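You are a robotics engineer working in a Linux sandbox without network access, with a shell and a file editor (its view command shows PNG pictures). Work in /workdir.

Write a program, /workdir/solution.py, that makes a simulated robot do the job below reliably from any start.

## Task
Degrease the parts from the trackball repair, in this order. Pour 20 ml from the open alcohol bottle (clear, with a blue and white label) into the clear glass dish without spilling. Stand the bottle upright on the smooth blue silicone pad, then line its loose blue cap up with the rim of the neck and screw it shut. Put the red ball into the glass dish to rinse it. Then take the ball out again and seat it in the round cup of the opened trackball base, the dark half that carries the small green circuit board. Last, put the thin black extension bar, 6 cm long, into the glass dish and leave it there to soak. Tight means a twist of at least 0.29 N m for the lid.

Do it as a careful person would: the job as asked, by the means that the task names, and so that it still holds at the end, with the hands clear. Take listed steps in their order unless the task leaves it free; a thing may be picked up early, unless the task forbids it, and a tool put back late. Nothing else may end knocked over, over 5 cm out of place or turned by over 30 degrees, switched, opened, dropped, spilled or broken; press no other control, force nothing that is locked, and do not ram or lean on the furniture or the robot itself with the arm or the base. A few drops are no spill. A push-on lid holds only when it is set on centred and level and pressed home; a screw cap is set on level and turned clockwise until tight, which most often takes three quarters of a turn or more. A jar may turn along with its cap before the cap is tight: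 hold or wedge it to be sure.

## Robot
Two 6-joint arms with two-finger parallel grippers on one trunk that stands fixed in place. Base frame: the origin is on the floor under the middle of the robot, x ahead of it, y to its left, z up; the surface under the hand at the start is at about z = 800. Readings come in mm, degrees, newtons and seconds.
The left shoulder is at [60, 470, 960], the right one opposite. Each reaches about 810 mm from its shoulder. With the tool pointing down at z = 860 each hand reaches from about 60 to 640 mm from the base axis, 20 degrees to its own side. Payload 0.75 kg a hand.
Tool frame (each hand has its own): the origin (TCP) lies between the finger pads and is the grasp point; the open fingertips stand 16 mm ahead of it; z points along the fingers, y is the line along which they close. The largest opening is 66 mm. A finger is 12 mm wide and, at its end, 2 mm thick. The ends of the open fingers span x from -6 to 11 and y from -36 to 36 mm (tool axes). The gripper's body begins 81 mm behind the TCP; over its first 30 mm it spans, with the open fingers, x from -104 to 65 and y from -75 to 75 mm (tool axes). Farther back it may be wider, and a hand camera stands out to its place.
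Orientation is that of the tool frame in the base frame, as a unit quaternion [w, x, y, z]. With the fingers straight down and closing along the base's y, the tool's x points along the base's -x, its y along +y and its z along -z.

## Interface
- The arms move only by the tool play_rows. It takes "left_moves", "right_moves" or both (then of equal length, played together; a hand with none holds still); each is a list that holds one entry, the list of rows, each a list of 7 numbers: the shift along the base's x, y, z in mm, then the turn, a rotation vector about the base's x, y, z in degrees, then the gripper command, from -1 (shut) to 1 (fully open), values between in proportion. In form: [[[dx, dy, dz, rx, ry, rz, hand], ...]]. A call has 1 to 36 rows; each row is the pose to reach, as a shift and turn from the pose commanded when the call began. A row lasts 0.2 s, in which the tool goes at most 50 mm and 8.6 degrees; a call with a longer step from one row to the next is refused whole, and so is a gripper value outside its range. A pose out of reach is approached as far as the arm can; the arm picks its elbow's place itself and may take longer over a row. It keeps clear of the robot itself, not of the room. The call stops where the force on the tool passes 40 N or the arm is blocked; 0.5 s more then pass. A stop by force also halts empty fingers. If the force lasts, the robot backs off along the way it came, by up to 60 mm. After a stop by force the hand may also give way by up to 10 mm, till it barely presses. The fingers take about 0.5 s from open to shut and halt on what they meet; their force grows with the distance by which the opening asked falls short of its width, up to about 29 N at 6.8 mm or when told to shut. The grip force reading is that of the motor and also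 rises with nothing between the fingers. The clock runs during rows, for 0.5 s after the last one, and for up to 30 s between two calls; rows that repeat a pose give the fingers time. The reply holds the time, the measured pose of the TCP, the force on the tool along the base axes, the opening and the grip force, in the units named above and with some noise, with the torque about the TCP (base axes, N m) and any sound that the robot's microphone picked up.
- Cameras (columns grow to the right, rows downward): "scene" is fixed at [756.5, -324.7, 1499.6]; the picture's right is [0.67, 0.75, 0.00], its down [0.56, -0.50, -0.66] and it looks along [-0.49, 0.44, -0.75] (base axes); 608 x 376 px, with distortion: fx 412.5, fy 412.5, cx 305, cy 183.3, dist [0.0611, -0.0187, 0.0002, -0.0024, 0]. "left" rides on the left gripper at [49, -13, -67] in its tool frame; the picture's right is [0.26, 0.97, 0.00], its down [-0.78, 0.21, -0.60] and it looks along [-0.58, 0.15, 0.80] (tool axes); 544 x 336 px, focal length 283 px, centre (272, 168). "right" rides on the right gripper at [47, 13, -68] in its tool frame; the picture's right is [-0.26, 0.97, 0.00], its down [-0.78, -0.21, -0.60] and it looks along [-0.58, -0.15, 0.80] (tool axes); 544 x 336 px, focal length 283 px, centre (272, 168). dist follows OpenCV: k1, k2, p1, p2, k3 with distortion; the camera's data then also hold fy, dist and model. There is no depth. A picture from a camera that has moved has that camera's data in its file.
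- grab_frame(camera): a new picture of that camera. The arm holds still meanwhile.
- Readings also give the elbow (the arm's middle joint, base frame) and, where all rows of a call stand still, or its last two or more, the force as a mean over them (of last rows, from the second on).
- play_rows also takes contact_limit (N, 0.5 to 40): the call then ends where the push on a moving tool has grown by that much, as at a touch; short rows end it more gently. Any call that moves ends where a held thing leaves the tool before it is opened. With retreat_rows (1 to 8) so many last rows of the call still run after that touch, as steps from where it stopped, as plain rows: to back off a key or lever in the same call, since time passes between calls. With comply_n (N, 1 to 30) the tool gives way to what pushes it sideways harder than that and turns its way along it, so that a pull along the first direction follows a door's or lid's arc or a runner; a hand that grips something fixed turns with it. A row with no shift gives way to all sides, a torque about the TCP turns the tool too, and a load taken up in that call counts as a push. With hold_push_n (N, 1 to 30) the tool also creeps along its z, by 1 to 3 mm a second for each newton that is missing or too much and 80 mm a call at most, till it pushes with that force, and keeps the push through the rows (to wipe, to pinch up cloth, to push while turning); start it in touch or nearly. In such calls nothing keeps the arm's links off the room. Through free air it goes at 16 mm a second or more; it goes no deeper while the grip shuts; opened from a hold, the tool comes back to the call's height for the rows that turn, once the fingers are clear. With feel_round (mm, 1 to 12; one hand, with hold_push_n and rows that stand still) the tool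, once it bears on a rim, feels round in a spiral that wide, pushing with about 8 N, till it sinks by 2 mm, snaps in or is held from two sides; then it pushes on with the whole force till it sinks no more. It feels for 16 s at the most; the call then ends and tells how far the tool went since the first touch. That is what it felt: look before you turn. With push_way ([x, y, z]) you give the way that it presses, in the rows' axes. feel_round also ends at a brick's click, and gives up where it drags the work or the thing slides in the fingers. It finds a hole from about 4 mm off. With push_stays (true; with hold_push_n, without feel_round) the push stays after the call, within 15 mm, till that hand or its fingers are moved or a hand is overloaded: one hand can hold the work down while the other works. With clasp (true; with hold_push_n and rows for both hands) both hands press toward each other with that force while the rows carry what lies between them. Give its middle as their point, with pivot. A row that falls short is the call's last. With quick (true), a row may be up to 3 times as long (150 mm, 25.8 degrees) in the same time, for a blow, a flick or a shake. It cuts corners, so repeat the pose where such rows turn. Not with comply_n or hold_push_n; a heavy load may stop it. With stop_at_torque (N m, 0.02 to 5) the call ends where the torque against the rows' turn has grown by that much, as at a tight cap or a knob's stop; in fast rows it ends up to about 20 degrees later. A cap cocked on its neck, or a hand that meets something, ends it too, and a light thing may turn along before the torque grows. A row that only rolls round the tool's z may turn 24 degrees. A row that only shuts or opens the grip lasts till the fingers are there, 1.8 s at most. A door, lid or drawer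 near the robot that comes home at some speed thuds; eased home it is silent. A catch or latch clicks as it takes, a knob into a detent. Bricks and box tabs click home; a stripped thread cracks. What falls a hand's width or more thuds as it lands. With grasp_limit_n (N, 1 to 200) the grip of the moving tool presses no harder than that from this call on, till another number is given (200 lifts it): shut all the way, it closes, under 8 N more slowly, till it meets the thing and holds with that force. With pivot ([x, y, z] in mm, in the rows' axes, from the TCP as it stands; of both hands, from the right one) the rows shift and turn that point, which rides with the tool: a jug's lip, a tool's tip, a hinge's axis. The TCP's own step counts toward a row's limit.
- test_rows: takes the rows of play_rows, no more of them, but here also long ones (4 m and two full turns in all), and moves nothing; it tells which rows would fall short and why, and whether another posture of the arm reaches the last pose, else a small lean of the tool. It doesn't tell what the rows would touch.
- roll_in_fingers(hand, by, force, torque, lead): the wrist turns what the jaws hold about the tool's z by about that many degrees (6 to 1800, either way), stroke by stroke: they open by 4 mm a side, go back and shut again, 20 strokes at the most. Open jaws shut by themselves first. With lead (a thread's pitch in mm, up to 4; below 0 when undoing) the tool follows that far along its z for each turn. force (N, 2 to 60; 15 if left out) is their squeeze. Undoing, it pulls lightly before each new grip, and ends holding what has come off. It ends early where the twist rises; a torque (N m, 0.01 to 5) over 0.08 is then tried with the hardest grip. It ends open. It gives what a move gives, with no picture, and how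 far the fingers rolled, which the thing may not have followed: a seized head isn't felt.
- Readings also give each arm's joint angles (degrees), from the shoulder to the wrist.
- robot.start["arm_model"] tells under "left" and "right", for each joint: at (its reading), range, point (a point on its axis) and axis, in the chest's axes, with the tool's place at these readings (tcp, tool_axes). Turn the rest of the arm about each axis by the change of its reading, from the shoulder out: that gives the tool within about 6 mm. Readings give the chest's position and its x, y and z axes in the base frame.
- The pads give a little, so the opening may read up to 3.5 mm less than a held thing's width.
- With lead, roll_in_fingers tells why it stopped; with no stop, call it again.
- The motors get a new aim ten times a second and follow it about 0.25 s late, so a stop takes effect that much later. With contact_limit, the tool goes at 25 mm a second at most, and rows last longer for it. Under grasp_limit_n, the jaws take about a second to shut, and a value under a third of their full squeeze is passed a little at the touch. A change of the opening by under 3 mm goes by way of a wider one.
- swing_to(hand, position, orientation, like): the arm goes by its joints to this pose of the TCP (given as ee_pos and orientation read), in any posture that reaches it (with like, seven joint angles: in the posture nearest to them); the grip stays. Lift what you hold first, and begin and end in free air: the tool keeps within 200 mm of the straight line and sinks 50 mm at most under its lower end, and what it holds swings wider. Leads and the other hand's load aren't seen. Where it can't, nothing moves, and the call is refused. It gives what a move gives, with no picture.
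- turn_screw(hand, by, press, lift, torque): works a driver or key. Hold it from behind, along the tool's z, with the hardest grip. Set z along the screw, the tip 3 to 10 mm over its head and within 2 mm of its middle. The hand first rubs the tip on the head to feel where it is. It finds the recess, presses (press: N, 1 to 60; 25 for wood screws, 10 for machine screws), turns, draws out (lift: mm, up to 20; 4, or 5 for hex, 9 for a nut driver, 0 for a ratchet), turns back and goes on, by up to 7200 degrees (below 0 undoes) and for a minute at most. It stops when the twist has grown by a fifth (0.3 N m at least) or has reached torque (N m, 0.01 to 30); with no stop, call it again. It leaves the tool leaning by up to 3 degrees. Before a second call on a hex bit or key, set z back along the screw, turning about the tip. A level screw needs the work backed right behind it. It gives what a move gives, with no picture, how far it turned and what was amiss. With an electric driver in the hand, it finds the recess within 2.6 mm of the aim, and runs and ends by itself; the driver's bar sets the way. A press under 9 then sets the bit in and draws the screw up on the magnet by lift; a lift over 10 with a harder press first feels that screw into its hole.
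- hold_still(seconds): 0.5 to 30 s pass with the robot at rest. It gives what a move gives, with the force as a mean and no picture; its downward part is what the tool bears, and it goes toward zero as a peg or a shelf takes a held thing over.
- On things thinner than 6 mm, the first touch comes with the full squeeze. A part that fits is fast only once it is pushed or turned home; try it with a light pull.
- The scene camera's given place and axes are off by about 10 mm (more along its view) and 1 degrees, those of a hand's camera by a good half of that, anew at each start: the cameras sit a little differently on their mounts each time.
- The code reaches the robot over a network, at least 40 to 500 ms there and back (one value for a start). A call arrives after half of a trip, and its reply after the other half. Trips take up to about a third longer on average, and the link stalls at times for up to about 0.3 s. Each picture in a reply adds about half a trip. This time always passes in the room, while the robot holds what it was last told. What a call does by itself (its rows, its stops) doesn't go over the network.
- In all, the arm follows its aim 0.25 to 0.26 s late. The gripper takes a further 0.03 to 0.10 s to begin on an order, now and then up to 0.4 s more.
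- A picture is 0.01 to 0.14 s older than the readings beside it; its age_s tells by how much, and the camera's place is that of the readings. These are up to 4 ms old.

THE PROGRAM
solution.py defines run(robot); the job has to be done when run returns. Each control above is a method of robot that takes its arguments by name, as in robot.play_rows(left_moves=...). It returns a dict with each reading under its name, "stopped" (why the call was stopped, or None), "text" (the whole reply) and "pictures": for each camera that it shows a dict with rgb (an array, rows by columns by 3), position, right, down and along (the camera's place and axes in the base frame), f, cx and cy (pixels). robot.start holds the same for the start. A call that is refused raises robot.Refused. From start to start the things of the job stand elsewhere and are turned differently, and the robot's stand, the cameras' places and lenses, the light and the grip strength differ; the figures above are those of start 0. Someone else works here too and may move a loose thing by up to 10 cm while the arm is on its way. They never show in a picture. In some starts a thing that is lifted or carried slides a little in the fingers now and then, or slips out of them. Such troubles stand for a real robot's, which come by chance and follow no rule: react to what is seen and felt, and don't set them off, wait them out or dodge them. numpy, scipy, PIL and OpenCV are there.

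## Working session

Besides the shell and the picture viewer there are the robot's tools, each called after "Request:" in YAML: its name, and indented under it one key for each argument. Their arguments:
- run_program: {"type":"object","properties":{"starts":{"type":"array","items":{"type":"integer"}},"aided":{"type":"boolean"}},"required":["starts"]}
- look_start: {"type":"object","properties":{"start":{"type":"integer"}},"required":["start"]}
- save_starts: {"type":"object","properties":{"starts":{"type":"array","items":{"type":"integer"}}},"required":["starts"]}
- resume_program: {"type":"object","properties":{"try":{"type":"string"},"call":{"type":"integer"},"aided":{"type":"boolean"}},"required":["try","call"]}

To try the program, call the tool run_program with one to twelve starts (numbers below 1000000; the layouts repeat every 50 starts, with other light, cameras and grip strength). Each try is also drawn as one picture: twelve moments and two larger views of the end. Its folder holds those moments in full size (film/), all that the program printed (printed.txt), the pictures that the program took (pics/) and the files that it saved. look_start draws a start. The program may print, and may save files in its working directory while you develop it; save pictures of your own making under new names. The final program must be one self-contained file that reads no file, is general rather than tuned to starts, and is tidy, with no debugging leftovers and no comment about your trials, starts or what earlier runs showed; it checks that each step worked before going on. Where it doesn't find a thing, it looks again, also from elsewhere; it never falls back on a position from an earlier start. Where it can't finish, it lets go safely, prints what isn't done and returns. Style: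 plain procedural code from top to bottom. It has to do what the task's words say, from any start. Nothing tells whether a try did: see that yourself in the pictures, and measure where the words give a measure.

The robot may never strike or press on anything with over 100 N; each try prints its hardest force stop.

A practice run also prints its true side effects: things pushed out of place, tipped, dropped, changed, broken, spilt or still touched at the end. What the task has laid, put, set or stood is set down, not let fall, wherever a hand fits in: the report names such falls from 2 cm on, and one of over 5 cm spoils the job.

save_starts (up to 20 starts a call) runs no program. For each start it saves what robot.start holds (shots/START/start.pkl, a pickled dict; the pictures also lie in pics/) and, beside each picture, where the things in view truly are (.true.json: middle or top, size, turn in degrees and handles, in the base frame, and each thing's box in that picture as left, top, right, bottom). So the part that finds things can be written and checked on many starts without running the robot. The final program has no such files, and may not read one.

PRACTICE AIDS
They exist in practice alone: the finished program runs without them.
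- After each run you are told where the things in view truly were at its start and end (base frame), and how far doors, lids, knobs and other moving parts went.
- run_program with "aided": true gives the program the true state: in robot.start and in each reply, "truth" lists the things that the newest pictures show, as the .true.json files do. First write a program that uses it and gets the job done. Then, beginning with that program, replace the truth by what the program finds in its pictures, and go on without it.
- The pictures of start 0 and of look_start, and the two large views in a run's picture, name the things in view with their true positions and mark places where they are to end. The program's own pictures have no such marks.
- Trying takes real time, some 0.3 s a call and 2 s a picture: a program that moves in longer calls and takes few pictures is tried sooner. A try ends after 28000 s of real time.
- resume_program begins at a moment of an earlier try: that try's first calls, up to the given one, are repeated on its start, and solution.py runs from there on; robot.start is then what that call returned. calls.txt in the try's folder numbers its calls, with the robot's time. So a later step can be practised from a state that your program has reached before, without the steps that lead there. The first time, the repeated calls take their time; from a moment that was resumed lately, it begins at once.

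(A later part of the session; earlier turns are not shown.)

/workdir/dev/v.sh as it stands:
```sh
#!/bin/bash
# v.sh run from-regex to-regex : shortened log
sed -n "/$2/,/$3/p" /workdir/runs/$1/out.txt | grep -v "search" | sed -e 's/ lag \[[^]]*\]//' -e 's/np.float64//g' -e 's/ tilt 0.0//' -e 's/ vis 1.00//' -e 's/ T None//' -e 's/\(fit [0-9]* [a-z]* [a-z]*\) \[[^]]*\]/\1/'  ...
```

Request:
run_program:
  starts: [27,28,29,30,31,33,34,35,36]
  aided: true

```text
start 27: the program ran to its end; ended at 715 s after 354 calls; force stops 0; side effects: none; picture: runs/027_start27/film.png
truly, at the start (base frame, mm): alcohol bottle middle [353.0, -11.0, 854.0], turned -33.0 degrees; glass dish middle [317.0, -129.0, 811.0], turned -59.0 degrees; blue silicone pad top [420.0, 150.0, 803.0], turned -90.0 degrees; red trackball ball middle [500.0, -190.0, 824.0], turned -90.0 degrees; trackball's ball cup top [591.0, 45.0, 807.0], turned -90.0 degrees; black extension bar middle [558.0, -50.0, 807.0], turned -90.0 degrees; small white dish middle [500.0, -190.0, 810.0], turned -90.0 degrees; battery test button middle [512.0, -250.0, 819.0], slid to -0.0 (shut 0.0, open 2.0); lid middle [460.0, 20.0, 808.0], turned -90.0 degrees; blue silicone pad middle [420.0, 150.0, 801.0], turned -90.0 degrees; battery tester middle [550.0, -250.0, 816.0], turned -90.0 degrees; grey and purple screwdriver middle [645.0, -84.0, 814.0], turned 97.0 degrees; cooling fan rotor middle [560.0, -390.0, 810.0], turned to -0.0 degrees (shut 0.0, open 360.0); small cooling fan middle [560.0, -390.0, 809.0], turned -90.0 degrees; trackball base middle [614.0, 29.0, 814.0], turned -90.0 degrees; steel screw dish middle [665.0, -285.0, 809.0], turned -90.0 degrees
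truly, at the end (base frame, mm): alcohol bottle middle [406.0, 126.0, 857.0], turned -30.0 degrees; glass dish middle [317.0, -129.0, 811.0], turned -59.0 degrees; blue silicone pad top [420.0, 150.0, 803.0], turned -90.0 degrees; red trackball ball middle [591.0, 45.0, 824.0], turned -38.0 degrees; trackball's ball cup top [591.0, 45.0, 807.0], turned -90.0 degrees; black extension bar middle [320.0, -129.0, 808.0], turned -66.0 degrees; lid middle [406.0, 126.0, 907.0], turned 25.0 degrees; battery test button middle [512.0, -250.0, 819.0], slid to -0.0 (shut 0.0, open 2.0); blue silicone pad middle [420.0, 150.0, 801.0], turned -90.0 degrees; cooling fan rotor middle [560.0, -390.0, 810.0], turned to -0.0 degrees (shut 0.0, open 360.0); small cooling fan middle [560.0, -390.0, 809.0], turned -90.0 degrees; small white dish middle [500.0, -190.0, 810.0], turned -90.0 degrees; charge button middle [540.0, -550.0, 825.0], slid to -0.0 (shut 0.0, open 2.0); battery tester middle [550.0, -250.0, 816.0], turned -90.0 degrees; battery charger middle [570.0, -530.0, 819.0], turned -90.0 degrees
truly, parts that move: battery test button slides from 0 (shut) to 2 (open) mm: -0 at the start, -0 to -0 on the way, -0 at the end; cooling fan rotor turns from 0 (shut) to 360 (open) degrees: -0 at the start, -0 to -0 on the way, -0 at the end; charge button slides from 0 (shut) to 2 (open) mm: -0 at the start, -0 to -0 on the way, -0 at the end; scroll wheel turns from 0 (shut) to 360 (open) degrees: 0 at the start, 0 to 0 on the way, 0 at the end; crocodile clip jaw turns from 0 (shut) to 24 (open) degrees: -0 at the start, -0 to -0 on the way, -0 at the end; battery tester contact slides from 0 (shut) to 3 (open) mm: -0 at the start, -0 to -0 on the way, -0 at the end; button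 board screw turns from 0 (shut) to 360 (open) degrees: 360 at the start, 360 to 360 on the way, 360 at the end; red tactile button slides from 0 (shut) to 0 (open) mm: -0 at the start, -0 to -0 on the way, -0 at the end
Poured 18.6 ml.
The job is done.

start 28: the program ran to its end; ended at 732 s after 347 calls; force stops 0; side effects: none; picture: runs/027_start28/film.png
truly, at the start (base frame, mm): alcohol bottle middle [280.0, 17.0, 854.0], turned -8.0 degrees; glass dish middle [377.0, -134.0, 811.0], turned 60.0 degrees; blue silicone pad top [420.0, 150.0, 803.0], turned -90.0 degrees; red trackball ball middle [500.0, -190.0, 824.0], turned -90.0 degrees; trackball's ball cup top [591.0, 45.0, 807.0], turned -90.0 degrees; black extension bar middle [558.0, -50.0, 807.0], turned -90.0 degrees; small white dish middle [500.0, -190.0, 810.0], turned -90.0 degrees; battery test button middle [512.0, -250.0, 819.0], slid to -0.0 (shut 0.0, open 2.0); battery tester middle [550.0, -250.0, 816.0], turned -90.0 degrees; blue silicone pad middle [420.0, 150.0, 801.0], turned -90.0 degrees; lid middle [460.0, 20.0, 808.0], turned -90.0 degrees; cooling fan rotor middle [560.0, -390.0, 810.0], turned to -0.0 degrees (shut 0.0, open 360.0); grey and purple screwdriver middle [645.0, -84.0, 814.0], turned 97.0 degrees; small cooling fan middle [560.0, -390.0, 809.0], turned -90.0 degrees; steel screw dish middle [665.0, -285.0, 809.0], turned -90.0 degrees; trackball base middle [614.0, 29.0, 814.0], turned -90.0 degrees
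truly, at the end (base frame, mm): alcohol bottle middle [405.0, 126.0, 857.0], turned -16.0 degrees; glass dish middle [377.0, -134.0, 811.0], turned 60.0 degrees; blue silicone pad top [420.0, 150.0, 803.0], turned -90.0 degrees; red trackball ball middle [591.0, 45.0, 824.0], turned -48.0 degrees; trackball's ball cup top [591.0, 45.0, 807.0], turned -90.0 degrees; black extension bar middle [379.0, -134.0, 808.0], turned -74.0 degrees; lid middle [405.0, 126.0, 907.0], turned 28.0 degrees; battery test button middle [512.0, -250.0, 819.0], slid to -0.0 (shut 0.0, open 2.0); blue silicone pad middle [420.0, 150.0, 801.0], turned -90.0 degrees; cooling fan rotor middle [560.0, -390.0, 810.0], turned to -0.0 degrees (shut 0.0, open 360.0); small cooling fan middle [560.0, -390.0, 809.0], turned -90.0 degrees; small white dish middle [500.0, -190.0, 810.0], turned -90.0 degrees; charge button middle [540.0, -550.0, 825.0], slid to -0.0 (shut 0.0, open 2.0); battery tester middle [550.0, -250.0, 816.0], turned -90.0 degrees; battery charger middle [570.0, -530.0, 819.0], turned -90.0 degrees
truly, parts that move: battery test button slides from 0 (shut) to 2 (open) mm: -0 at the start, -0 to -0 on the way, -0 at the end; cooling fan rotor turns from 0 (shut) to 360 (open) degrees: -0 at the start, -0 to -0 on the way, -0 at the end; charge button slides from 0 (shut) to 2 (open) mm: -0 at the start, -0 to -0 on the way, -0 at the end; scroll wheel turns from 0 (shut) to 360 (open) degrees: 0 at the start, 0 to 0 on the way, 0 at the end; crocodile clip jaw turns from 0 (shut) to 24 (open) degrees: -0 at the start, -0 to -0 on the way, -0 at the end; battery tester contact slides from 0 (shut) to 3 (open) mm: -0 at the start, -0 to -0 on the way, -0 at the end; button board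 screw turns from 0 (shut) to 360 (open) degrees: 360 at the start, 360 to 360 on the way, 360 at the end; red tactile button slides from 0 (shut) to 0 (open) mm: -0 at the start, -0 to -0 on the way, -0 at the end
Poured 18.8 ml.
The job is done.

start 29: the program ran to its end; ended at 903 s after 440 calls; force stops 0; side effects: none; picture: runs/027_start29/film.png
truly, at the start (base frame, mm): alcohol bottle middle [279.0, 3.0, 854.0], turned 153.0 degrees; glass dish middle [392.0, -69.0, 811.0], turned -87.0 degrees; blue silicone pad top [420.0, 150.0, 803.0], turned -90.0 degrees; red trackball ball middle [500.0, -190.0, 824.0], turned -90.0 degrees; trackball's ball cup top [591.0, 45.0, 807.0], turned -90.0 degrees; black extension bar middle [558.0, -50.0, 807.0], turned -90.0 degrees; blue silicone pad middle [420.0, 150.0, 801.0], turned -90.0 degrees; lid middle [460.0, 20.0, 808.0], turned -90.0 degrees; small white dish middle [500.0, -190.0, 810.0], turned -90.0 degrees; battery test button middle [512.0, -250.0, 819.0], slid to -0.0 (shut 0.0, open 2.0); battery tester middle [550.0, -250.0, 816.0], turned -90.0 degrees; trackball base middle [614.0, 29.0, 814.0], turned -90.0 degrees; grey and purple screwdriver middle [645.0, -84.0, 814.0], turned 97.0 degrees; green grid mat middle [651.0, 99.0, 801.0], turned -90.0 degrees; crocodile clip jaw middle [685.0, 147.0, 816.0], turned to -0.0 degrees (shut 0.0, open 24.0); cooling fan rotor middle [560.0, -390.0, 810.0], turned to -0.0 degrees (shut 0.0, open 360.0)
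truly, at the end (base frame, mm): alcohol bottle middle [407.0, 125.0, 857.0], turned 151.0 degrees; glass dish middle [392.0, -69.0, 811.0], turned -87.0 degrees; blue silicone pad top [421.0, 150.0, 803.0], turned -90.0 degrees; red trackball ball middle [592.0, 44.0, 824.0], turned -13.0 degrees; trackball's ball cup top [592.0, 44.0, 807.0], turned -90.0 degrees; black extension bar middle [392.0, -70.0, 808.0], turned -69.0 degrees; lid middle [407.0, 125.0, 907.0], turned 31.0 degrees; battery test button middle [512.0, -250.0, 819.0], slid to -0.0 (shut 0.0, open 2.0); blue silicone pad middle [421.0, 150.0, 801.0], turned -90.0 degrees; cooling fan rotor middle [560.0, -390.0, 810.0], turned to -0.0 degrees (shut 0.0, open 360.0); small cooling fan middle [560.0, -390.0, 809.0], turned -90.0 degrees; small white dish middle [500.0, -190.0, 810.0], turned -90.0 degrees; battery tester middle [550.0, -250.0, 816.0], turned -90.0 degrees; charge button middle [540.0, -550.0, 825.0], slid to -0.0 (shut 0.0, open 2.0); battery charger middle [570.0, -530.0, 819.0], turned -90.0 degrees
truly, parts that move: battery test button slides from 0 (shut) to 2 (open) mm: -0 at the start, -0 to -0 on the way, -0 at the end; crocodile clip jaw turns from 0 (shut) to 24 (open) degrees: -0 at the start, -0 to -0 on the way, -0 at the end; cooling fan rotor turns from 0 (shut) to 360 (open) degrees: -0 at the start, -0 to -0 on the way, -0 at the end; charge button slides from 0 (shut) to 2 (open) mm: -0 at the start, -0 to -0 on the way, -0 at the end; scroll wheel turns from 0 (shut) to 360 (open) degrees: 0 at the start, 0 to 0 on the way, 0 at the end; battery tester contact slides from 0 (shut) to 3 (open) mm: -0 at the start, -0 to -0 on the way, -0 at the end; button board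 screw turns from 0 (shut) to 360 (open) degrees: 360 at the start, 360 to 360 on the way, 360 at the end; right silver button slides from 0 (shut) to 0 (open) mm: -0 at the start, -0 to -0 on the way, -0 at the end
Setback: the bottle does not sit in the fingers as it should.
Setback: the bottle does not sit in the fingers as it should.
Setback: the bottle does not sit in the fingers as it should.
Poured 20.5 ml.
The job is done.

start 30: the program ran to its end; ended at 661 s after 351 calls; force stops 0; side effects: none; picture: runs/027_start30/film.png
truly, at the start (base frame, mm): alcohol bottle middle [372.0, 28.0, 854.0], turned 14.0 degrees; glass dish middle [370.0, -107.0, 811.0], turned 164.0 degrees; blue silicone pad top [420.0, 150.0, 803.0], turned -90.0 degrees; red trackball ball middle [500.0, -190.0, 824.0], turned -90.0 degrees; trackball's ball cup top [591.0, 45.0, 807.0], turned -90.0 degrees; black extension bar middle [558.0, -50.0, 807.0], turned -90.0 degrees; small white dish middle [500.0, -190.0, 810.0], turned -90.0 degrees; battery test button middle [512.0, -250.0, 819.0], slid to -0.0 (shut 0.0, open 2.0); blue silicone pad middle [420.0, 150.0, 801.0], turned -90.0 degrees; lid middle [460.0, 20.0, 808.0], turned -90.0 degrees; battery tester middle [550.0, -250.0, 816.0], turned -90.0 degrees; grey and purple screwdriver middle [645.0, -84.0, 814.0], turned 97.0 degrees; cooling fan rotor middle [560.0, -390.0, 810.0], turned to -0.0 degrees (shut 0.0, open 360.0); small cooling fan middle [560.0, -390.0, 809.0], turned -90.0 degrees; trackball base middle [614.0, 29.0, 814.0], turned -90.0 degrees
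truly, at the end (base frame, mm): alcohol bottle middle [407.0, 125.0, 857.0], turned 15.0 degrees; glass dish middle [370.0, -107.0, 811.0], turned 164.0 degrees; blue silicone pad top [421.0, 150.0, 803.0], turned -90.0 degrees; red trackball ball middle [591.0, 46.0, 824.0], turned -13.0 degrees; trackball's ball cup top [591.0, 46.0, 807.0], turned -90.0 degrees; black extension bar middle [370.0, -107.0, 808.0], turned -70.0 degrees; lid middle [407.0, 125.0, 907.0], turned 13.0 degrees; battery test button middle [512.0, -250.0, 819.0], slid to -0.0 (shut 0.0, open 2.0); blue silicone pad middle [421.0, 150.0, 801.0], turned -90.0 degrees; cooling fan rotor middle [560.0, -390.0, 810.0], turned to -0.0 degrees (shut 0.0, open 360.0); small cooling fan middle [560.0, -390.0, 809.0], turned -90.0 degrees; small white dish middle [500.0, -190.0, 810.0], turned -90.0 degrees; battery tester middle [550.0, -250.0, 816.0], turned -90.0 degrees; battery charger middle [570.0, -530.0, 819.0], turned -90.0 degrees
truly, parts that move: battery test button slides from 0 (shut) to 2 (open) mm: -0 at the start, -0 to -0 on the way, -0 at the end; cooling fan rotor turns from 0 (shut) to 360 (open) degrees: -0 at the start, -0 to -0 on the way, -0 at the end; crocodile clip jaw turns from 0 (shut) to 24 (open) degrees: -0 at the start, -0 to -0 on the way, -0 at the end; scroll wheel turns from 0 (shut) to 360 (open) degrees: 0 at the start, 0 to 0 on the way, 0 at the end; battery tester contact slides from 0 (shut) to 3 (open) mm: -0 at the start, -0 to -0 on the way, -0 at the end; button board screw turns from 0 (shut) to 360 (open) degrees: 360 at the start, 360 to 360 on the way, 360 at the end; red tactile button slides from 0 (shut) to 0 (open) mm: -0 at the start,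 -0 to -0 on the way, -0 at the end; near board screw turns from 0 (shut) to 360 (open) degrees: 360 at the start, 360 to 360 on the way, 360 at the end
Poured 20.8 ml.
The job is done.

start 31: the program ran to its end; ended at 701 s after 372 calls; force stops 0; side effects: none; picture: runs/027_start31/film.png
truly, at the start (base frame, mm): alcohol bottle middle [365.0, 29.0, 854.0], turned -90.0 degrees; glass dish middle [418.0, -94.0, 811.0], turned -173.0 degrees; blue silicone pad top [420.0, 150.0, 803.0], turned -90.0 degrees; red trackball ball middle [500.0, -190.0, 824.0], turned -90.0 degrees; trackball's ball cup top [591.0, 45.0, 807.0], turned -90.0 degrees; black extension bar middle [558.0, -50.0, 807.0], turned -90.0 degrees; small white dish middle [500.0, -190.0, 810.0], turned -90.0 degrees; battery test button middle [512.0, -250.0, 819.0], slid to -0.0 (shut 0.0, open 2.0); blue silicone pad middle [420.0, 150.0, 801.0], turned -90.0 degrees; battery tester contact middle [548.0, -250.0, 828.0], slid to -0.0 (shut 0.0, open 3.0); battery tester middle [550.0, -250.0, 816.0], turned -90.0 degrees; lid middle [460.0, 20.0, 808.0], turned -90.0 degrees; cooling fan rotor middle [560.0, -390.0, 810.0], turned to -0.0 degrees (shut 0.0, open 360.0); small cooling fan middle [560.0, -390.0, 809.0], turned -90.0 degrees; grey and purple screwdriver middle [645.0, -84.0, 814.0], turned 97.0 degrees; steel screw dish middle [665.0, -285.0, 809.0], turned -90.0 degrees
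truly, at the end (base frame, mm): alcohol bottle middle [407.0, 124.0, 857.0], turned -35.0 degrees; glass dish middle [420.0, -97.0, 811.0], turned -172.0 degrees; blue silicone pad top [421.0, 150.0, 803.0], turned -90.0 degrees; red trackball ball middle [591.0, 45.0, 824.0], turned -55.0 degrees; trackball's ball cup top [591.0, 45.0, 807.0], turned -90.0 degrees; black extension bar middle [420.0, -96.0, 808.0], turned -72.0 degrees; lid middle [407.0, 124.0, 907.0], turned 22.0 degrees; battery test button middle [512.0, -250.0, 819.0], slid to -0.0 (shut 0.0, open 2.0); blue silicone pad middle [421.0, 150.0, 801.0], turned -90.0 degrees; cooling fan rotor middle [560.0, -390.0, 810.0], turned to -0.0 degrees (shut 0.0, open 360.0); battery tester contact middle [548.0, -250.0, 828.0], slid to -0.0 (shut 0.0, open 3.0); small cooling fan middle [560.0, -390.0, 809.0], turned -90.0 degrees; small white dish middle [500.0, -190.0, 810.0], turned -90.0 degrees; battery tester middle [550.0, -250.0, 816.0], turned -90.0 degrees; battery charger middle [570.0, -530.0, 819.0], turned -90.0 degrees
truly, parts that move: battery test button slides from 0 (shut) to 2 (open) mm: -0 at the start, -0 to -0 on the way, -0 at the end; battery tester contact slides from 0 (shut) to 3 (open) mm: -0 at the start, -0 to -0 on the way, -0 at the end; cooling fan rotor turns from 0 (shut) to 360 (open) degrees: -0 at the start, -0 to -0 on the way, -0 at the end; crocodile clip jaw turns from 0 (shut) to 24 (open) degrees: -0 at the start, -0 to -0 on the way, -0 at the end; scroll wheel turns from 0 (shut) to 360 (open) degrees: 0 at the start, 0 to 0 on the way, 0 at the end; button board screw turns from 0 (shut) to 360 (open) degrees: 360 at the start, 360 to 360 on the way,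 360 at the end; right silver button slides from 0 (shut) to 0 (open) mm: -0 at the start, -0 to -0 on the way, -0 at the end; left silver button slides from 0 (shut) to 0 (open) mm: -0 at the start, -0 to -0 on the way, -0 at the end
Poured 21.9 ml.
The job is done.

start 33: the program ran to its end; ended at 915 s after 401 calls; force stops 0; side effects: none; picture: runs/027_start33/film.png
truly, at the start (base frame, mm): alcohol bottle middle [308.0, 40.0, 854.0], turned 145.0 degrees; glass dish middle [339.0, -142.0, 811.0], turned 34.0 degrees; blue silicone pad top [420.0, 150.0, 803.0], turned -90.0 degrees; red trackball ball middle [500.0, -190.0, 824.0], turned -90.0 degrees; trackball's ball cup top [591.0, 45.0, 807.0], turned -90.0 degrees; black extension bar middle [558.0, -50.0, 807.0], turned -90.0 degrees; lid middle [460.0, 20.0, 808.0], turned -90.0 degrees; blue silicone pad middle [420.0, 150.0, 801.0], turned -90.0 degrees; small white dish middle [500.0, -190.0, 810.0], turned -90.0 degrees; battery test button middle [512.0, -250.0, 819.0], slid to -0.0 (shut 0.0, open 2.0); battery tester middle [550.0, -250.0, 816.0], turned -90.0 degrees; grey and purple screwdriver middle [645.0, -84.0, 814.0], turned 97.0 degrees; trackball base middle [614.0, 29.0, 814.0], turned -90.0 degrees
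truly, at the end (base frame, mm): alcohol bottle middle [405.0, 127.0, 857.0], turned 140.0 degrees; glass dish middle [339.0, -142.0, 811.0], turned 34.0 degrees; blue silicone pad top [421.0, 150.0, 803.0], turned -90.0 degrees; red trackball ball middle [592.0, 45.0, 824.0], turned -4.0 degrees; trackball's ball cup top [592.0, 45.0, 807.0], turned -90.0 degrees; black extension bar middle [339.0, -142.0, 808.0], turned -71.0 degrees; lid middle [405.0, 127.0, 907.0], turned 13.0 degrees; battery test button middle [512.0, -250.0, 819.0], slid to -0.0 (shut 0.0, open 2.0); blue silicone pad middle [421.0, 150.0, 801.0], turned -90.0 degrees; cooling fan rotor middle [560.0, -390.0, 810.0], turned to -0.0 degrees (shut 0.0, open 360.0); small cooling fan middle [560.0, -390.0, 809.0], turned -90.0 degrees; small white dish middle [500.0, -190.0, 810.0], turned -90.0 degrees; battery tester middle [550.0, -250.0, 816.0], turned -90.0 degrees; battery charger middle [570.0, -530.0, 819.0], turned -90.0 degrees
truly, parts that move: battery test button slides from 0 (shut) to 2 (open) mm: -0 at the start, -0 to -0 on the way, -0 at the end; cooling fan rotor turns from 0 (shut) to 360 (open) degrees: -0 at the start, -0 to -0 on the way, -0 at the end; crocodile clip jaw turns from 0 (shut) to 24 (open) degrees: -0 at the start, -0 to -0 on the way, -0 at the end; scroll wheel turns from 0 (shut) to 360 (open) degrees: 0 at the start, 0 to 0 on the way, 0 at the end; battery tester contact slides from 0 (shut) to 3 (open) mm: -0 at the start, -0 to -0 on the way, -0 at the end; power supply switch turns from -12 (shut) to 12 (open) degrees: -12 at the start, -12 to -12 on the way, -12 at the end; button board screw turns from 0 (shut) to 360 (open) degrees: 360 at the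 start, 360 to 360 on the way, 360 at the end; red tactile button slides from 0 (shut) to 0 (open) mm: -0 at the start, -0 to -0 on the way, -0 at the end
Setback: the bottle is no longer where it was.
Poured 21.1 ml.
The job is done.

start 34: the program ran to its end; ended at 917 s after 452 calls; force stops 0; side effects: none; picture: runs/027_start34/film.png
truly, at the start (base frame, mm): alcohol bottle middle [399.0, -18.0, 854.0], turned 10.0 degrees; glass dish middle [347.0, -185.0, 811.0], turned -89.0 degrees; blue silicone pad top [420.0, 100.0, 803.0], turned -90.0 degrees; red trackball ball middle [500.0, -240.0, 824.0], turned -90.0 degrees; trackball's ball cup top [591.0, -5.0, 807.0], turned -90.0 degrees; black extension bar middle [558.0, -100.0, 807.0], turned -90.0 degrees; blue silicone pad middle [420.0, 100.0, 801.0], turned -90.0 degrees; small white dish middle [500.0, -240.0, 810.0], turned -90.0 degrees; battery test button middle [512.0, -300.0, 819.0], slid to -0.0 (shut 0.0, open 2.0); lid middle [460.0, -30.0, 808.0], turned -90.0 degrees; battery tester middle [550.0, -300.0, 816.0], turned -90.0 degrees; grey and purple screwdriver middle [645.0, -134.0, 814.0], turned 97.0 degrees; cooling fan rotor middle [560.0, -440.0, 810.0], turned to -0.0 degrees (shut 0.0, open 360.0); small cooling fan middle [560.0, -440.0, 809.0], turned -90.0 degrees; trackball base middle [614.0, -21.0, 814.0], turned -90.0 degrees; green grid mat middle [651.0, 49.0, 801.0], turned -90.0 degrees
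truly, at the end (base frame, mm): alcohol bottle middle [416.0, 91.0, 857.0], turned 12.0 degrees; glass dish middle [347.0, -186.0, 811.0], turned -89.0 degrees; blue silicone pad top [421.0, 100.0, 803.0], turned -90.0 degrees; red trackball ball middle [587.0, -2.0, 824.0], turned -80.0 degrees; trackball's ball cup top [587.0, -2.0, 807.0], turned -90.0 degrees; black extension bar middle [347.0, -185.0, 808.0], turned -75.0 degrees; lid middle [416.0, 91.0, 907.0], turned -14.0 degrees; battery test button middle [512.0, -300.0, 819.0], slid to -0.0 (shut 0.0, open 2.0); small white dish middle [500.0, -240.0, 810.0], turned -90.0 degrees; battery tester middle [550.0, -300.0, 816.0], turned -90.0 degrees; cooling fan rotor middle [560.0, -440.0, 810.0], turned to -0.0 degrees (shut 0.0, open 360.0); small cooling fan middle [560.0, -440.0, 809.0], turned -90.0 degrees; blue silicone pad middle [421.0, 100.0, 801.0], turned -90.0 degrees; charge button middle [540.0, -600.0, 825.0], slid to -0.0 (shut 0.0, open 2.0)
truly, parts that move: battery test button slides from 0 (shut) to 2 (open) mm: -0 at the start, -0 to -0 on the way, -0 at the end; cooling fan rotor turns from 0 (shut) to 360 (open) degrees: -0 at the start, -0 to -0 on the way, -0 at the end; crocodile clip jaw turns from 0 (shut) to 24 (open) degrees: -0 at the start, -0 to -0 on the way, -0 at the end; charge button slides from 0 (shut) to 2 (open) mm: -0 at the start, -0 to -0 on the way, -0 at the end; scroll wheel turns from 0 (shut) to 360 (open) degrees: 0 at the start, 0 to 0 on the way, 0 at the end; battery tester contact slides from 0 (shut) to 3 (open) mm: -0 at the start, -0 to -0 on the way, -0 at the end; button board screw turns from 0 (shut) to 360 (open) degrees: 360 at the start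, 360 to 360 on the way, 360 at the end; near board screw turns from 0 (shut) to 360 (open) degrees: 360 at the start, 360 to 360 on the way, 360 at the end
Poured 23.0 ml.
The job is done.

start 35: the program ran to its end; ended at 636 s after 331 calls; force stops 0; side effects: none; picture: runs/027_start35/film.png
truly, at the start (base frame, mm): alcohol bottle middle [328.0, 2.0, 854.0], turned 163.0 degrees; glass dish middle [324.0, -120.0, 811.0], turned 45.0 degrees; blue silicone pad top [420.0, 150.0, 803.0], turned -90.0 degrees; red trackball ball middle [500.0, -190.0, 824.0], turned -90.0 degrees; trackball's ball cup top [591.0, 45.0, 807.0], turned -90.0 degrees; black extension bar middle [558.0, -50.0, 807.0], turned -90.0 degrees; blue silicone pad middle [420.0, 150.0, 801.0], turned -90.0 degrees; battery test button middle [512.0, -250.0, 819.0], slid to -0.0 (shut 0.0, open 2.0); small white dish middle [500.0, -190.0, 810.0], turned -90.0 degrees; battery tester contact middle [548.0, -250.0, 828.0], slid to -0.0 (shut 0.0, open 3.0); lid middle [460.0, 20.0, 808.0], turned -90.0 degrees; battery tester middle [550.0, -250.0, 816.0], turned -90.0 degrees; cooling fan rotor middle [560.0, -390.0, 810.0], turned to -0.0 degrees (shut 0.0, open 360.0); small cooling fan middle [560.0, -390.0, 809.0], turned -90.0 degrees; grey and purple screwdriver middle [645.0, -84.0, 814.0], turned 97.0 degrees; cooling fan lead middle [694.0, -331.0, 860.0]
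truly, at the end (base frame, mm): alcohol bottle middle [406.0, 126.0, 857.0], turned 162.0 degrees; glass dish middle [324.0, -119.0, 811.0], turned 45.0 degrees; blue silicone pad top [420.0, 150.0, 803.0], turned -90.0 degrees; red trackball ball middle [593.0, 48.0, 824.0], turned -22.0 degrees; trackball's ball cup top [593.0, 48.0, 807.0], turned -91.0 degrees; black extension bar middle [325.0, -119.0, 808.0], turned -66.0 degrees; lid middle [407.0, 126.0, 907.0], turned 26.0 degrees; battery test button middle [512.0, -250.0, 819.0], slid to -0.0 (shut 0.0, open 2.0); blue silicone pad middle [420.0, 150.0, 801.0], turned -90.0 degrees; cooling fan rotor middle [560.0, -390.0, 810.0], turned to -0.0 degrees (shut 0.0, open 360.0); battery tester contact middle [548.0, -250.0, 828.0], slid to -0.0 (shut 0.0, open 3.0); small cooling fan middle [560.0, -390.0, 809.0], turned -90.0 degrees; small white dish middle [500.0, -190.0, 810.0], turned -90.0 degrees; battery tester middle [550.0, -250.0, 816.0], turned -90.0 degrees; battery charger middle [570.0, -530.0, 819.0], turned -90.0 degrees
truly, parts that move: battery test button slides from 0 (shut) to 2 (open) mm: -0 at the start, -0 to -0 on the way, -0 at the end; battery tester contact slides from 0 (shut) to 3 (open) mm: -0 at the start, -0 to -0 on the way, -0 at the end; cooling fan rotor turns from 0 (shut) to 360 (open) degrees: -0 at the start, -0 to -0 on the way, -0 at the end; crocodile clip jaw turns from 0 (shut) to 24 (open) degrees: -0 at the start, -0 to -0 on the way, -0 at the end; scroll wheel turns from 0 (shut) to 360 (open) degrees: 0 at the start, 0 to 0 on the way, 0 at the end; button board screw turns from 0 (shut) to 360 (open) degrees: 360 at the start, 360 to 360 on the way,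 360 at the end; right silver button slides from 0 (shut) to 0 (open) mm: -0 at the start, -0 to -0 on the way, -0 at the end; left silver button slides from 0 (shut) to 0 (open) mm: -0 at the start, -0 to -0 on the way, -0 at the end
Poured 18.6 ml.
The job is done.

start 36: the program ran to its end; ended at 767 s after 351 calls; force stops 0; side effects: none; picture: runs/027_start36/film.png
truly, at the start (base frame, mm): alcohol bottle middle [281.0, 18.0, 854.0], turned -3.0 degrees; glass dish middle [341.0, -85.0, 811.0], turned 174.0 degrees; blue silicone pad top [420.0, 150.0, 803.0], turned -90.0 degrees; red trackball ball middle [500.0, -190.0, 824.0], turned -90.0 degrees; trackball's ball cup top [591.0, 45.0, 807.0], turned -90.0 degrees; black extension bar middle [558.0, -50.0, 807.0], turned -90.0 degrees; blue silicone pad middle [420.0, 150.0, 801.0], turned -90.0 degrees; lid middle [460.0, 20.0, 808.0], turned -90.0 degrees; small white dish middle [500.0, -190.0, 810.0], turned -90.0 degrees; battery test button middle [512.0, -250.0, 819.0], slid to -0.0 (shut 0.0, open 2.0); battery tester middle [550.0, -250.0, 816.0], turned -90.0 degrees; trackball base middle [614.0, 29.0, 814.0], turned -90.0 degrees; grey and purple screwdriver middle [645.0, -84.0, 814.0], turned 97.0 degrees; green grid mat middle [651.0, 99.0, 801.0], turned -90.0 degrees; cooling fan rotor middle [560.0, -390.0, 810.0], turned to -0.0 degrees (shut 0.0, open 360.0); small cooling fan middle [560.0, -390.0, 809.0], turned -90.0 degrees
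truly, at the end (base frame, mm): alcohol bottle middle [406.0, 123.0, 857.0], turned -14.0 degrees; glass dish middle [341.0, -85.0, 811.0], turned 174.0 degrees; blue silicone pad top [421.0, 149.0, 803.0], turned -90.0 degrees; red trackball ball middle [594.0, 50.0, 824.0], turned -43.0 degrees; trackball's ball cup top [594.0, 50.0, 807.0], turned -92.0 degrees; black extension bar middle [344.0, -85.0, 808.0], turned -66.0 degrees; lid middle [406.0, 123.0, 907.0], turned 12.0 degrees; battery test button middle [512.0, -250.0, 819.0], slid to -0.0 (shut 0.0, open 2.0); blue silicone pad middle [421.0, 149.0, 801.0], turned -90.0 degrees; cooling fan rotor middle [560.0, -390.0, 810.0], turned to -0.0 degrees (shut 0.0, open 360.0); small cooling fan middle [560.0, -390.0, 809.0], turned -90.0 degrees; small white dish middle [500.0, -190.0, 810.0], turned -90.0 degrees; battery tester middle [550.0, -250.0, 816.0], turned -90.0 degrees
truly, parts that move: battery test button slides from 0 (shut) to 2 (open) mm: -0 at the start, -0 to -0 on the way, -0 at the end; cooling fan rotor turns from 0 (shut) to 360 (open) degrees: -0 at the start, -0 to -0 on the way, -0 at the end; crocodile clip jaw turns from 0 (shut) to 24 (open) degrees: -0 at the start, -0 to -0 on the way, -0 at the end; scroll wheel turns from 0 (shut) to 360 (open) degrees: 0 at the start, 0 to 0 on the way, 0 at the end; battery tester contact slides from 0 (shut) to 3 (open) mm: -0 at the start, -0 to -0 on the way, -0 at the end; button board screw turns from 0 (shut) to 360 (open) degrees: 360 at the start, 360 to 360 on the way, 360 at the end; red tactile button slides from 0 (shut) to 0 (open) mm: -0 at the start, -0 to -0 on the way, -0 at the end; near board screw turns from 0 (shut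) to 360 (open) degrees: 360 at the start, 360 to 360 on the way, 360 at the end
Poured 20.2 ml.
The job is done.
```

```bash
cd /workdir/dev && python3 s.py 027; for s in 27 28 29 30 31 33 34 35 36; do echo "== $s"; grep -E "^< measure_fill|level|^< watch|^> [0-9]+ [0-9.]+ tip_out" ../runs/027_start$s/out.txt | awk '{ if ($1=="level") printf "%s@%s ", $4,$6; else if ($2=="measure_fill") printf "FILL %.1f | ", $3; else if ($2=="watch_tilt") printf "w%s/%s ", $3,$5; else printf "\n TIP " }'; echo; done
```

```text
== 027_start27 Poured 18.6 ml. The job is done.  79.19 kin 78.97
== 027_start28 Poured 18.8 ml. The job is done.  79.56 kin 79.11
== 027_start29 Poured 20.5 ml. The job is done.  79.52 kin 79.47
   TROUBLE 71 take_bottle the bottle does not sit in the fingers as it should <= fit 71 bottle r moved [-0.5 -0.1 -2.8] tilt 1.6 sup 0.10 vis 0.44 err [3.1 -0.9 15.2] T 1
   TROUBLE 74 stand_bottle the bottle does not sit in the fingers as it should <= fit 74 bottle r moved [-1.4 -2.0 -2.2] tilt 0.4 sup 0.00 vis 0.41 err [2.0 -3.1 15.9] T 0
   repeats [('take_bottle the bottle does no', 2)]
== 027_start30 Poured 20.8 ml. The job is done.  79.01 kin 79.01
== 027_start31 Poured 21.9 ml. The job is done.  79.20 kin 78.63
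   moved: 358 carry glass dish [ 2 -3  0]
== 027_start33 Poured 21.1 ml. The job is done.  78.84 kin 78.82
   TROUBLE 56 measure_fill the bottle is no longer where it was <= fit 56 bottle r moved [-0.5 0.9 -0.3] sup 0.20 err [2.1 -1.4 0.9] T 0
== 027_start34 Poured 23.0 ml. The job is done.  79.12 kin 78.98
   moved: 401 carry trackball base [-4  3  0]
== 027_start35 Poured 18.6 ml. The job is done.  79.19 kin 78.90
   moved: 279 carry trackball base [1 3 0]
== 027_start36 Poured 20.2 ml. The job is done.  78.90 kin 84.76
   moved: 297 carry trackball base [3 4 0]
== 27
FILL 78.6 | 
 TIP w63.50/63.45 w73.72/73.47 w79.19/78.97 0.0@81.52 0.0@81.50 0.0@81.50 0.0@81.50 0.0@82.16 0.0@82.24 0.0@82.13 0.0@82.13 12.3@82.42 13.2@82.42 11.8@82.45 16.2@82.60 16.2@82.60 15.7@82.60 16.7@82.60 17.6@83.45 19.6@83.47 19.6@83.47 FILL 60.0 | 
== 28
FILL 78.6 | 
 TIP w63.48/63.27 w73.54/73.37 w79.56/79.11 6.9@81.71 8.8@81.71 6.9@81.71 9.3@82.37 0.0@82.37 0.0@82.37 0.0@82.48 13.7@82.48 15.2@82.48 0.0@82.82 18.1@82.82 19.1@82.82 21.1@83.38 20.6@83.38 FILL 59.7 | 
== 29
FILL 78.6 | FILL 78.6 | FILL 78.3 | 
 TIP w64.22/64.07 w73.55/73.54 w79.52/79.47 0.0@81.38 6.9@81.38 9.8@81.44 14.2@82.15 0.0@82.15 10.8@82.15 12.3@82.48 14.2@82.48 15.7@82.48 16.7@82.48 17.2@82.48 18.1@82.48 18.1@83.51 19.1@83.51 19.1@83.51 13.7@83.93 0.0@83.93 0.0@83.84 22.5@84.24 21.1@84.24 FILL 58.1 | 
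== 30
FILL 78.6 | 
 TIP w63.03/63.14 w74.12/74.06 w79.01/79.01 0.0@81.28 0.0@81.28 0.0@81.28 8.8@81.28 7.8@82.07 7.4@82.07 6.9@82.07 7.8@82.07 15.7@82.62 14.2@82.62 17.6@82.62 17.6@82.62 15.2@83.41 17.6@83.30 19.6@83.30 19.6@83.30 FILL 57.8 | 
== 31
FILL 78.8 | 
 TIP w64.07/63.71 w73.52/73.22 w79.20/78.63 0.0@81.39 0.0@81.39 0.0@81.39 0.0@81.39 8.8@82.06 6.9@82.06 6.4@82.17 0.0@82.17 9.3@82.43 10.8@82.43 12.3@82.43 14.2@82.42 14.2@82.65 14.2@82.65 14.2@82.65 16.7@82.65 17.6@83.24 18.6@83.24 18.6@83.24 16.7@83.25 15.7@83.68 20.1@83.68 16.2@83.68 19.1@83.68 19.1@83.68 21.1@84.15 21.1@84.15 FILL 56.9 | 
== 33
FILL 78.6 | 
 TIP w63.22/63.44 w74.21/74.08 w78.84/78.82 0.0@81.57 0.0@81.56 0.0@81.56 7.8@81.89 7.8@81.89 8.8@81.89 8.3@82.58 11.8@82.56 16.7@82.56 16.2@82.90 16.2@82.90 16.7@82.90 18.1@83.59 18.6@83.59 20.6@83.59 20.1@83.59 FILL 57.5 | 
== 34
FILL 78.6 | 
 TIP w61.88/63.73 w73.77/75.69 w79.37/81.03 0.0@81.57 11.8@81.57 11.8@81.55 10.3@81.88 11.8@82.04 13.7@82.02 17.6@82.69 19.6@82.69 17.2@82.69 17.2@82.69 16.7@83.07 18.1@82.93 18.6@82.93 18.6@83.45 19.6@83.34 18.6@83.34 19.6@83.34 19.6@83.34 FILL 61.1 | 
 TIP 18.6@64.43 19.1@64.43 18.6@64.43 w63.53/63.42 w73.80/73.51 w79.12/78.98 19.6@81.52 18.6@81.41 18.6@81.41 18.1@82.11 18.6@82.09 18.1@81.98 18.6@82.51 18.1@82.51 18.6@82.51 19.1@83.32 19.1@83.32 19.6@83.32 19.6@83.33 19.1@83.32 19.6@83.32 20.1@83.50 20.1@83.50 19.6@83.50 20.6@84.41 23.0@84.30 22.5@84.30 FILL 55.6 | 
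== 35
FILL 78.0 | 
 TIP w63.19/62.67 w73.88/73.45 w79.19/78.90 0.0@81.34 6.4@81.32 13.7@81.32 8.3@81.32 9.8@82.45 17.2@82.32 15.7@82.32 16.7@82.32 20.1@82.32 20.6@82.32 FILL 59.4 | 
== 36
FILL 78.8 | 
 TIP w58.09/63.51 w73.34/78.91 w78.90/84.76 5.9@81.27 6.9@81.17 6.9@81.17 6.9@82.06 14.7@82.06 13.7@82.06 12.3@82.40 16.2@82.42 16.2@82.42 16.2@83.11 17.2@82.94 19.1@82.94 20.1@83.06 19.6@83.06 FILL 58.6 | 
```

```bash
cd /workdir/dev && ./v.sh 027_start29 "take_bottle" "tip_out" 150 | grep -v "room\|dish\|pad" | head -75; ./v.sh 027_start31 "grasp right bar" "clear_hands" 190
```

```text
> 59 162.4 take_bottle
  fit 62 bottle r moved [-0.5 -0.4 -0.1] sup 0.55 err [1.7 -1.8 1.4] T 0
  fit 62 bottle r moved [-1.4 -0.4 0.5] sup 0.17 err [24.8 34.2 2.0] T 0
  fit 62 bottle r moved [2.0 2.1 -0.1] sup 0.02 err [60.2 114.7 1.4] T 0
  fit 62 bottle r moved [-1.1 -0.2 -0.2] sup 0.12 err [63.1 40.4 1.3] T 0
  fit 62 bottle r moved [-1.5 -2.4 0.0] sup 0.00 err [106.7 104.2 1.5] T 0
  fit 62 bottle r moved [3.1 -1.4 -0.2] sup 0.17 err [61.4 75.1 1.3] T 0
> grasp right bottle lean 64 swing 25
  fit 65 bottle r moved [0.6 0.7 -1.3] sup 0.43 vis 0.72 err [2.3 -1.1 0.2] T 0
  fit 67 bottle r moved [0.0 0.3 -0.5] sup 0.41 vis 0.68 err [2.3 -0.8 -0.3] T 0
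  @ 69  right [283.5 4.3 858.5] err [2.8 3.1 -0.9] [0.3 -0.3 -0.4] q [52 29 116 126 41 -149] F [-4.3 -8.4 4.9] M [0.28 0.09 0.13] gap 41.1
    bottle[280 4 854]/0/152.0
  fit 71 bottle r moved [-0.8 1.2 -0.0] tilt 2.9 sup 0.15 vis 0.44 err [2.8 0.2 -0.1] T 1
  fit 71 bottle r moved [-0.9 4.3 4.7] tilt 0.8 sup 0.03 vis 0.47 err [2.8 -1.1 -4.3] T 1
  fit 71 bottle r moved [-0.8 -5.6 -2.6] tilt 0.3 sup 0.00 vis 0.51 err [3.0 -1.1 -11.0] T 1
  fit 71 bottle r moved [-0.7 -8.1 -0.9] tilt 4.4 sup 0.09 vis 0.45 err [3.1 0.9 -0.2] T 1
  fit 71 bottle r moved [-0.3 0.1 4.5] tilt 9.3 sup 0.00 vis 0.49 err [3.4 3.5 13.5] T 1
  fit 71 bottle r moved [-1.1 4.6 3.3] tilt 1.3 sup 0.03 vis 0.41 err [2.5 -1.9 11.5] T 1
  fit 71 bottle r moved [-1.3 8.6 1.2] tilt 2.4 sup 0.10 vis 0.45 err [2.3 -2.4 0.5] T 1
  fit 71 bottle r moved [-0.7 -0.7 -1.6] tilt 5.4 sup 0.00 vis 0.60 err [3.1 -2.0 -19.7] T 1
  fit 71 bottle r moved [-0.8 0.5 0.7] tilt 0.6 sup 0.02 vis 0.65 err [3.0 -0.9 -26.4] T 1
  fit 71 bottle r moved [-0.5 -0.1 -2.8] tilt 1.6 sup 0.10 vis 0.44 err [3.1 -0.9 15.2] T 1
  TROUBLE 71 take_bottle the bottle does not sit in the fingers as it should
  TROUBLE 71 pour the bottle does not sit in the fingers as it should
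> 71 188.0 clear_hands
> 72 190.4 put_back right
> 72 190.4 stand_bottle
  fit 74 bottle r moved [-1.1 0.5 -0.1] tilt 1.1 sup 0.22 vis 0.45 err [2.2 -0.7 -0.0] T 0
  fit 74 bottle r moved [-1.0 4.7 4.4] tilt 0.9 sup 0.03 vis 0.43 err [2.2 -0.8 -4.5] T 0
  fit 74 bottle r moved [-1.0 -5.6 -7.0] tilt 0.8 sup 0.00 vis 0.54 err [2.4 -1.2 -15.1] T 0
  fit 74 bottle r moved [-1.2 -9.0 -0.9] tilt 1.8 sup 0.22 vis 0.44 err [2.2 -0.2 -0.0] T 0
  fit 74 bottle r moved [-0.3 0.9 1.2] tilt 10.1 sup 0.00 vis 0.47 err [3.0 4.0 10.4] T 0
  fit 74 bottle r moved [-0.4 5.0 1.3] tilt 1.1 sup 0.00 vis 0.43 err [2.8 -1.8 9.7] T 0
  fit 74 bottle r moved [-1.0 10.3 0.6] tilt 0.8 sup 0.22 vis 0.45 err [2.2 -0.9 -0.1] T 0
  fit 74 bottle r moved [-0.9 -0.3 -0.9] tilt 3.8 sup 0.01 vis 0.55 err [2.4 -1.7 -18.7] T 0
  fit 74 bottle r moved [-0.9 0.3 0.4] tilt 2.2 sup 0.00 vis 0.64 err [2.3 -1.1 -26.5] T 0
  fit 74 bottle r moved [-1.4 -2.0 -2.2] tilt 0.4 sup 0.00 vis 0.41 err [2.0 -3.1 15.9] T 0
  TROUBLE 74 stand_bottle the bottle does not sit in the fingers as it should
  TROUBLE 74 put_back the bottle does not sit in the fingers as it should
  TROUBLE 74 clear_hands the bottle does not sit in the fingers as it should
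> 74 194.0 clear_hands
> 75 196.3 put_back right
> 75 196.3 stand_bottle
  fit 77 bottle r moved [-1.0 0.6 0.3] tilt 0.5 sup 0.26 vis 0.45 err [2.4 -0.8 -0.3] T 0
  fit 77 bottle r moved [-1.0 4.8 9.0] tilt 0.4 sup 0.20 vis 0.44 err [2.4 -0.9 -0.7] T 0
  fit 77 bottle r moved [-0.9 -5.5 -6.8] tilt 1.4 sup 0.00 vis 0.53 err [2.7 -1.2 -15.6] T 0
  fit 77 bottle r moved [-1.2 -9.2 -0.6] tilt 0.7 sup 0.20 vis 0.45 err [2.4 -0.7 -0.3] T 0
  fit 77 bottle r moved [-0.2 1.0 1.7] tilt 9.5 sup 0.00 vis 0.47 err [3.3 3.8 10.1] T 0
  fit 77 bottle r moved [-0.5 2.1 0.9] tilt 4.6 sup 0.03 vis 0.43 err [2.8 -5.0 8.5] T 0
  fit 77 bottle r moved [-0.8 10.6 1.2] tilt 0.6 sup 0.23 vis 0.45 err [2.4 -0.8 -0.3] T 0
  fit 77 bottle r moved [-0.8 0.2 1.3] tilt 2.4 sup 0.00 vis 0.54 err [2.6 -1.1 -17.3] T 0
  fit 77 bottle r moved [-0.8 0.4 0.3] tilt 3.0 sup 0.03 vis 0.63 err [2.6 -0.9 -27.3] T 0
  fit 77 bottle r moved [-1.2 -1.2 -2.1] tilt 0.5 sup 0.00 vis 0.44 err [2.2 -2.7 15.3] T 0
  fit 78 bottle r moved [0.1 0.2 -0.0] tilt 0.5 sup 0.24 vis 0.45 err [2.5 -0.6 -0.4] T 0
  fit 78 bottle r moved [-0.0 3.7 3.8] tilt 1.7 sup 0.03 vis 0.43 err [2.3 -1.3 -5.6] T 0
  fit 78 bottle r moved [0.1 -5.7 -7.1] tilt 0.1 sup 0.00 vis 0.53 err [2.7 -0.7 -15.6] T 0
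  fit 78 bottle r moved [-0.2 -9.1 -0.8] tilt 1.7 sup 0.12 vis 0.43 err [2.4 0.1 -0.3] T 0
  fit 78 bottle r moved [1.2 1.4 3.3] tilt 10.5 sup 0.03 vis 0.51 err [3.6 4.9 12.1] T 0
  fit 78 bottle r moved [-0.6 1.5 -0.0] tilt 4.4 sup 0.01 vis 0.40 err [1.7 -5.0 7.8] T 0
  fit 78 bottle r moved [-1.9 5.3 -1.3] tilt 3.0 sup 0.24 vis 0.41 err [0.3 -5.5 -2.5] T 0
  fit 78 bottle r moved [0.1 -0.1 0.5] tilt 2.9 sup 0.00 vis 0.54 err [2.6 -1.0 -17.8] T 0
  fit 78 bottle r moved [0.1 0.4 -1.4] tilt 1.4 sup 0.02 vis 0.62 err [2.6 -0.6 -28.7] T 0
  fit 78 bottle r moved [-0.4 -1.6 -2.6] tilt 1.1 sup 0.00 vis 0.44 err [1.9 -2.2 15.1] T 0
  @ 81  right [282.7 3.6 858.9] q [52 29 117 128 42 -151] F [-5.7 -7.4 8.3] M [-0.48 -0.06 -0.12] gap 41.1
< release bottle[280 3 854]/1/152.0 -> bottle[280 4 854]/0/152.0
> 89 223.6 pour
> 89 223.6 measure_fill
  fit 92 bottle r moved [-0.6 -0.3 0.3] sup 0.55 err [1.2 -1.7 1.8] T 0
  fit 92 bottle r moved [0.7 -0.5 -0.1] sup 0.07 err [76.5 42.0 1.4] T 0
  fit 92 bottle r moved [2.7 -0.1 -0.0] sup 0.02 err [60.5 112.5 1.5] T 0
  fit 92 bottle r moved [0.0 -1.0 0.0] sup 0.10 err [23.9 77.6 1.5] T 0
  fit 92 bottle r moved [0.2 0.6 0.2] sup 0.05 err [24.1 35.1 1.7] T 0
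  fit 92 bottle r moved [-0.6 -2.9 0.1] sup 0.09 err [59.2 75.7 1.6] T 0
  fit 95 bottle r moved [0.8 0.3 -1.4] sup 0.48 err [2.0 -1.4 0.4] T 0
< measure_fill 78.55458182521654
> grasp right bar lean 20 swing -37
  fit 342 bar r moved [-0.7 0.8 0.2] sup 0.76 vis 0.98 err [2.3 -5.0 -0.3] T 90
  fit 344 bar r moved [1.1 0.1 0.2] sup 0.76 vis 0.97 err [3.4 -4.9 -0.1] T 90
  @ 348  right [558.9 -54.9 821.7] err [1.9 2.8 3.4] [0.5 -0.4 0.0] q [43 59 42 -8 59 44] F [17.1 15.8 9.4] M [-0.19 0.38 -0.06] gap 6.5
    bar[558 -48 809]/90/-87.0
  fit 350 bar r moved [-0.4 -0.1 2.2] tilt 8.3 sup 0.46 vis 0.34 err [2.5 -4.1 -0.0] T 90
  room 7.0 right choose move_bar
> 350 661.3 carry right
  room 13.9 right carry w
  fit 352 dish r moved [-0.6 -0.2 0.0] sup 0.82 vis 0.46 err [0.6 -4.1 0.2] T 0
  fit 353 bar r moved [-2.2 -0.7 1.3] tilt 1.8 sup 0.41 vis 0.34 err [-0.3 -3.0 1.8] T 88
  @ 356  right [419.5 -97.4 822.1] q [52 33 92 -20 38 49] F [1.2 3.1 8.8] M [-0.38 0.26 -0.16] gap 6.5
< release bar[420 -93 809]/88/-75.0 -> bar[421 -96 808]/90/-72.0
  fit 363 dish r moved [0.4 -0.9 0.1] sup 0.99 err [1.0 -4.0 0.1] T 0
  fit 366 bar r moved [-0.4 -0.9 0.3] sup 0.77 err [2.4 -3.9 -4.0] T 90
> 366 688.2 clear_hands
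```

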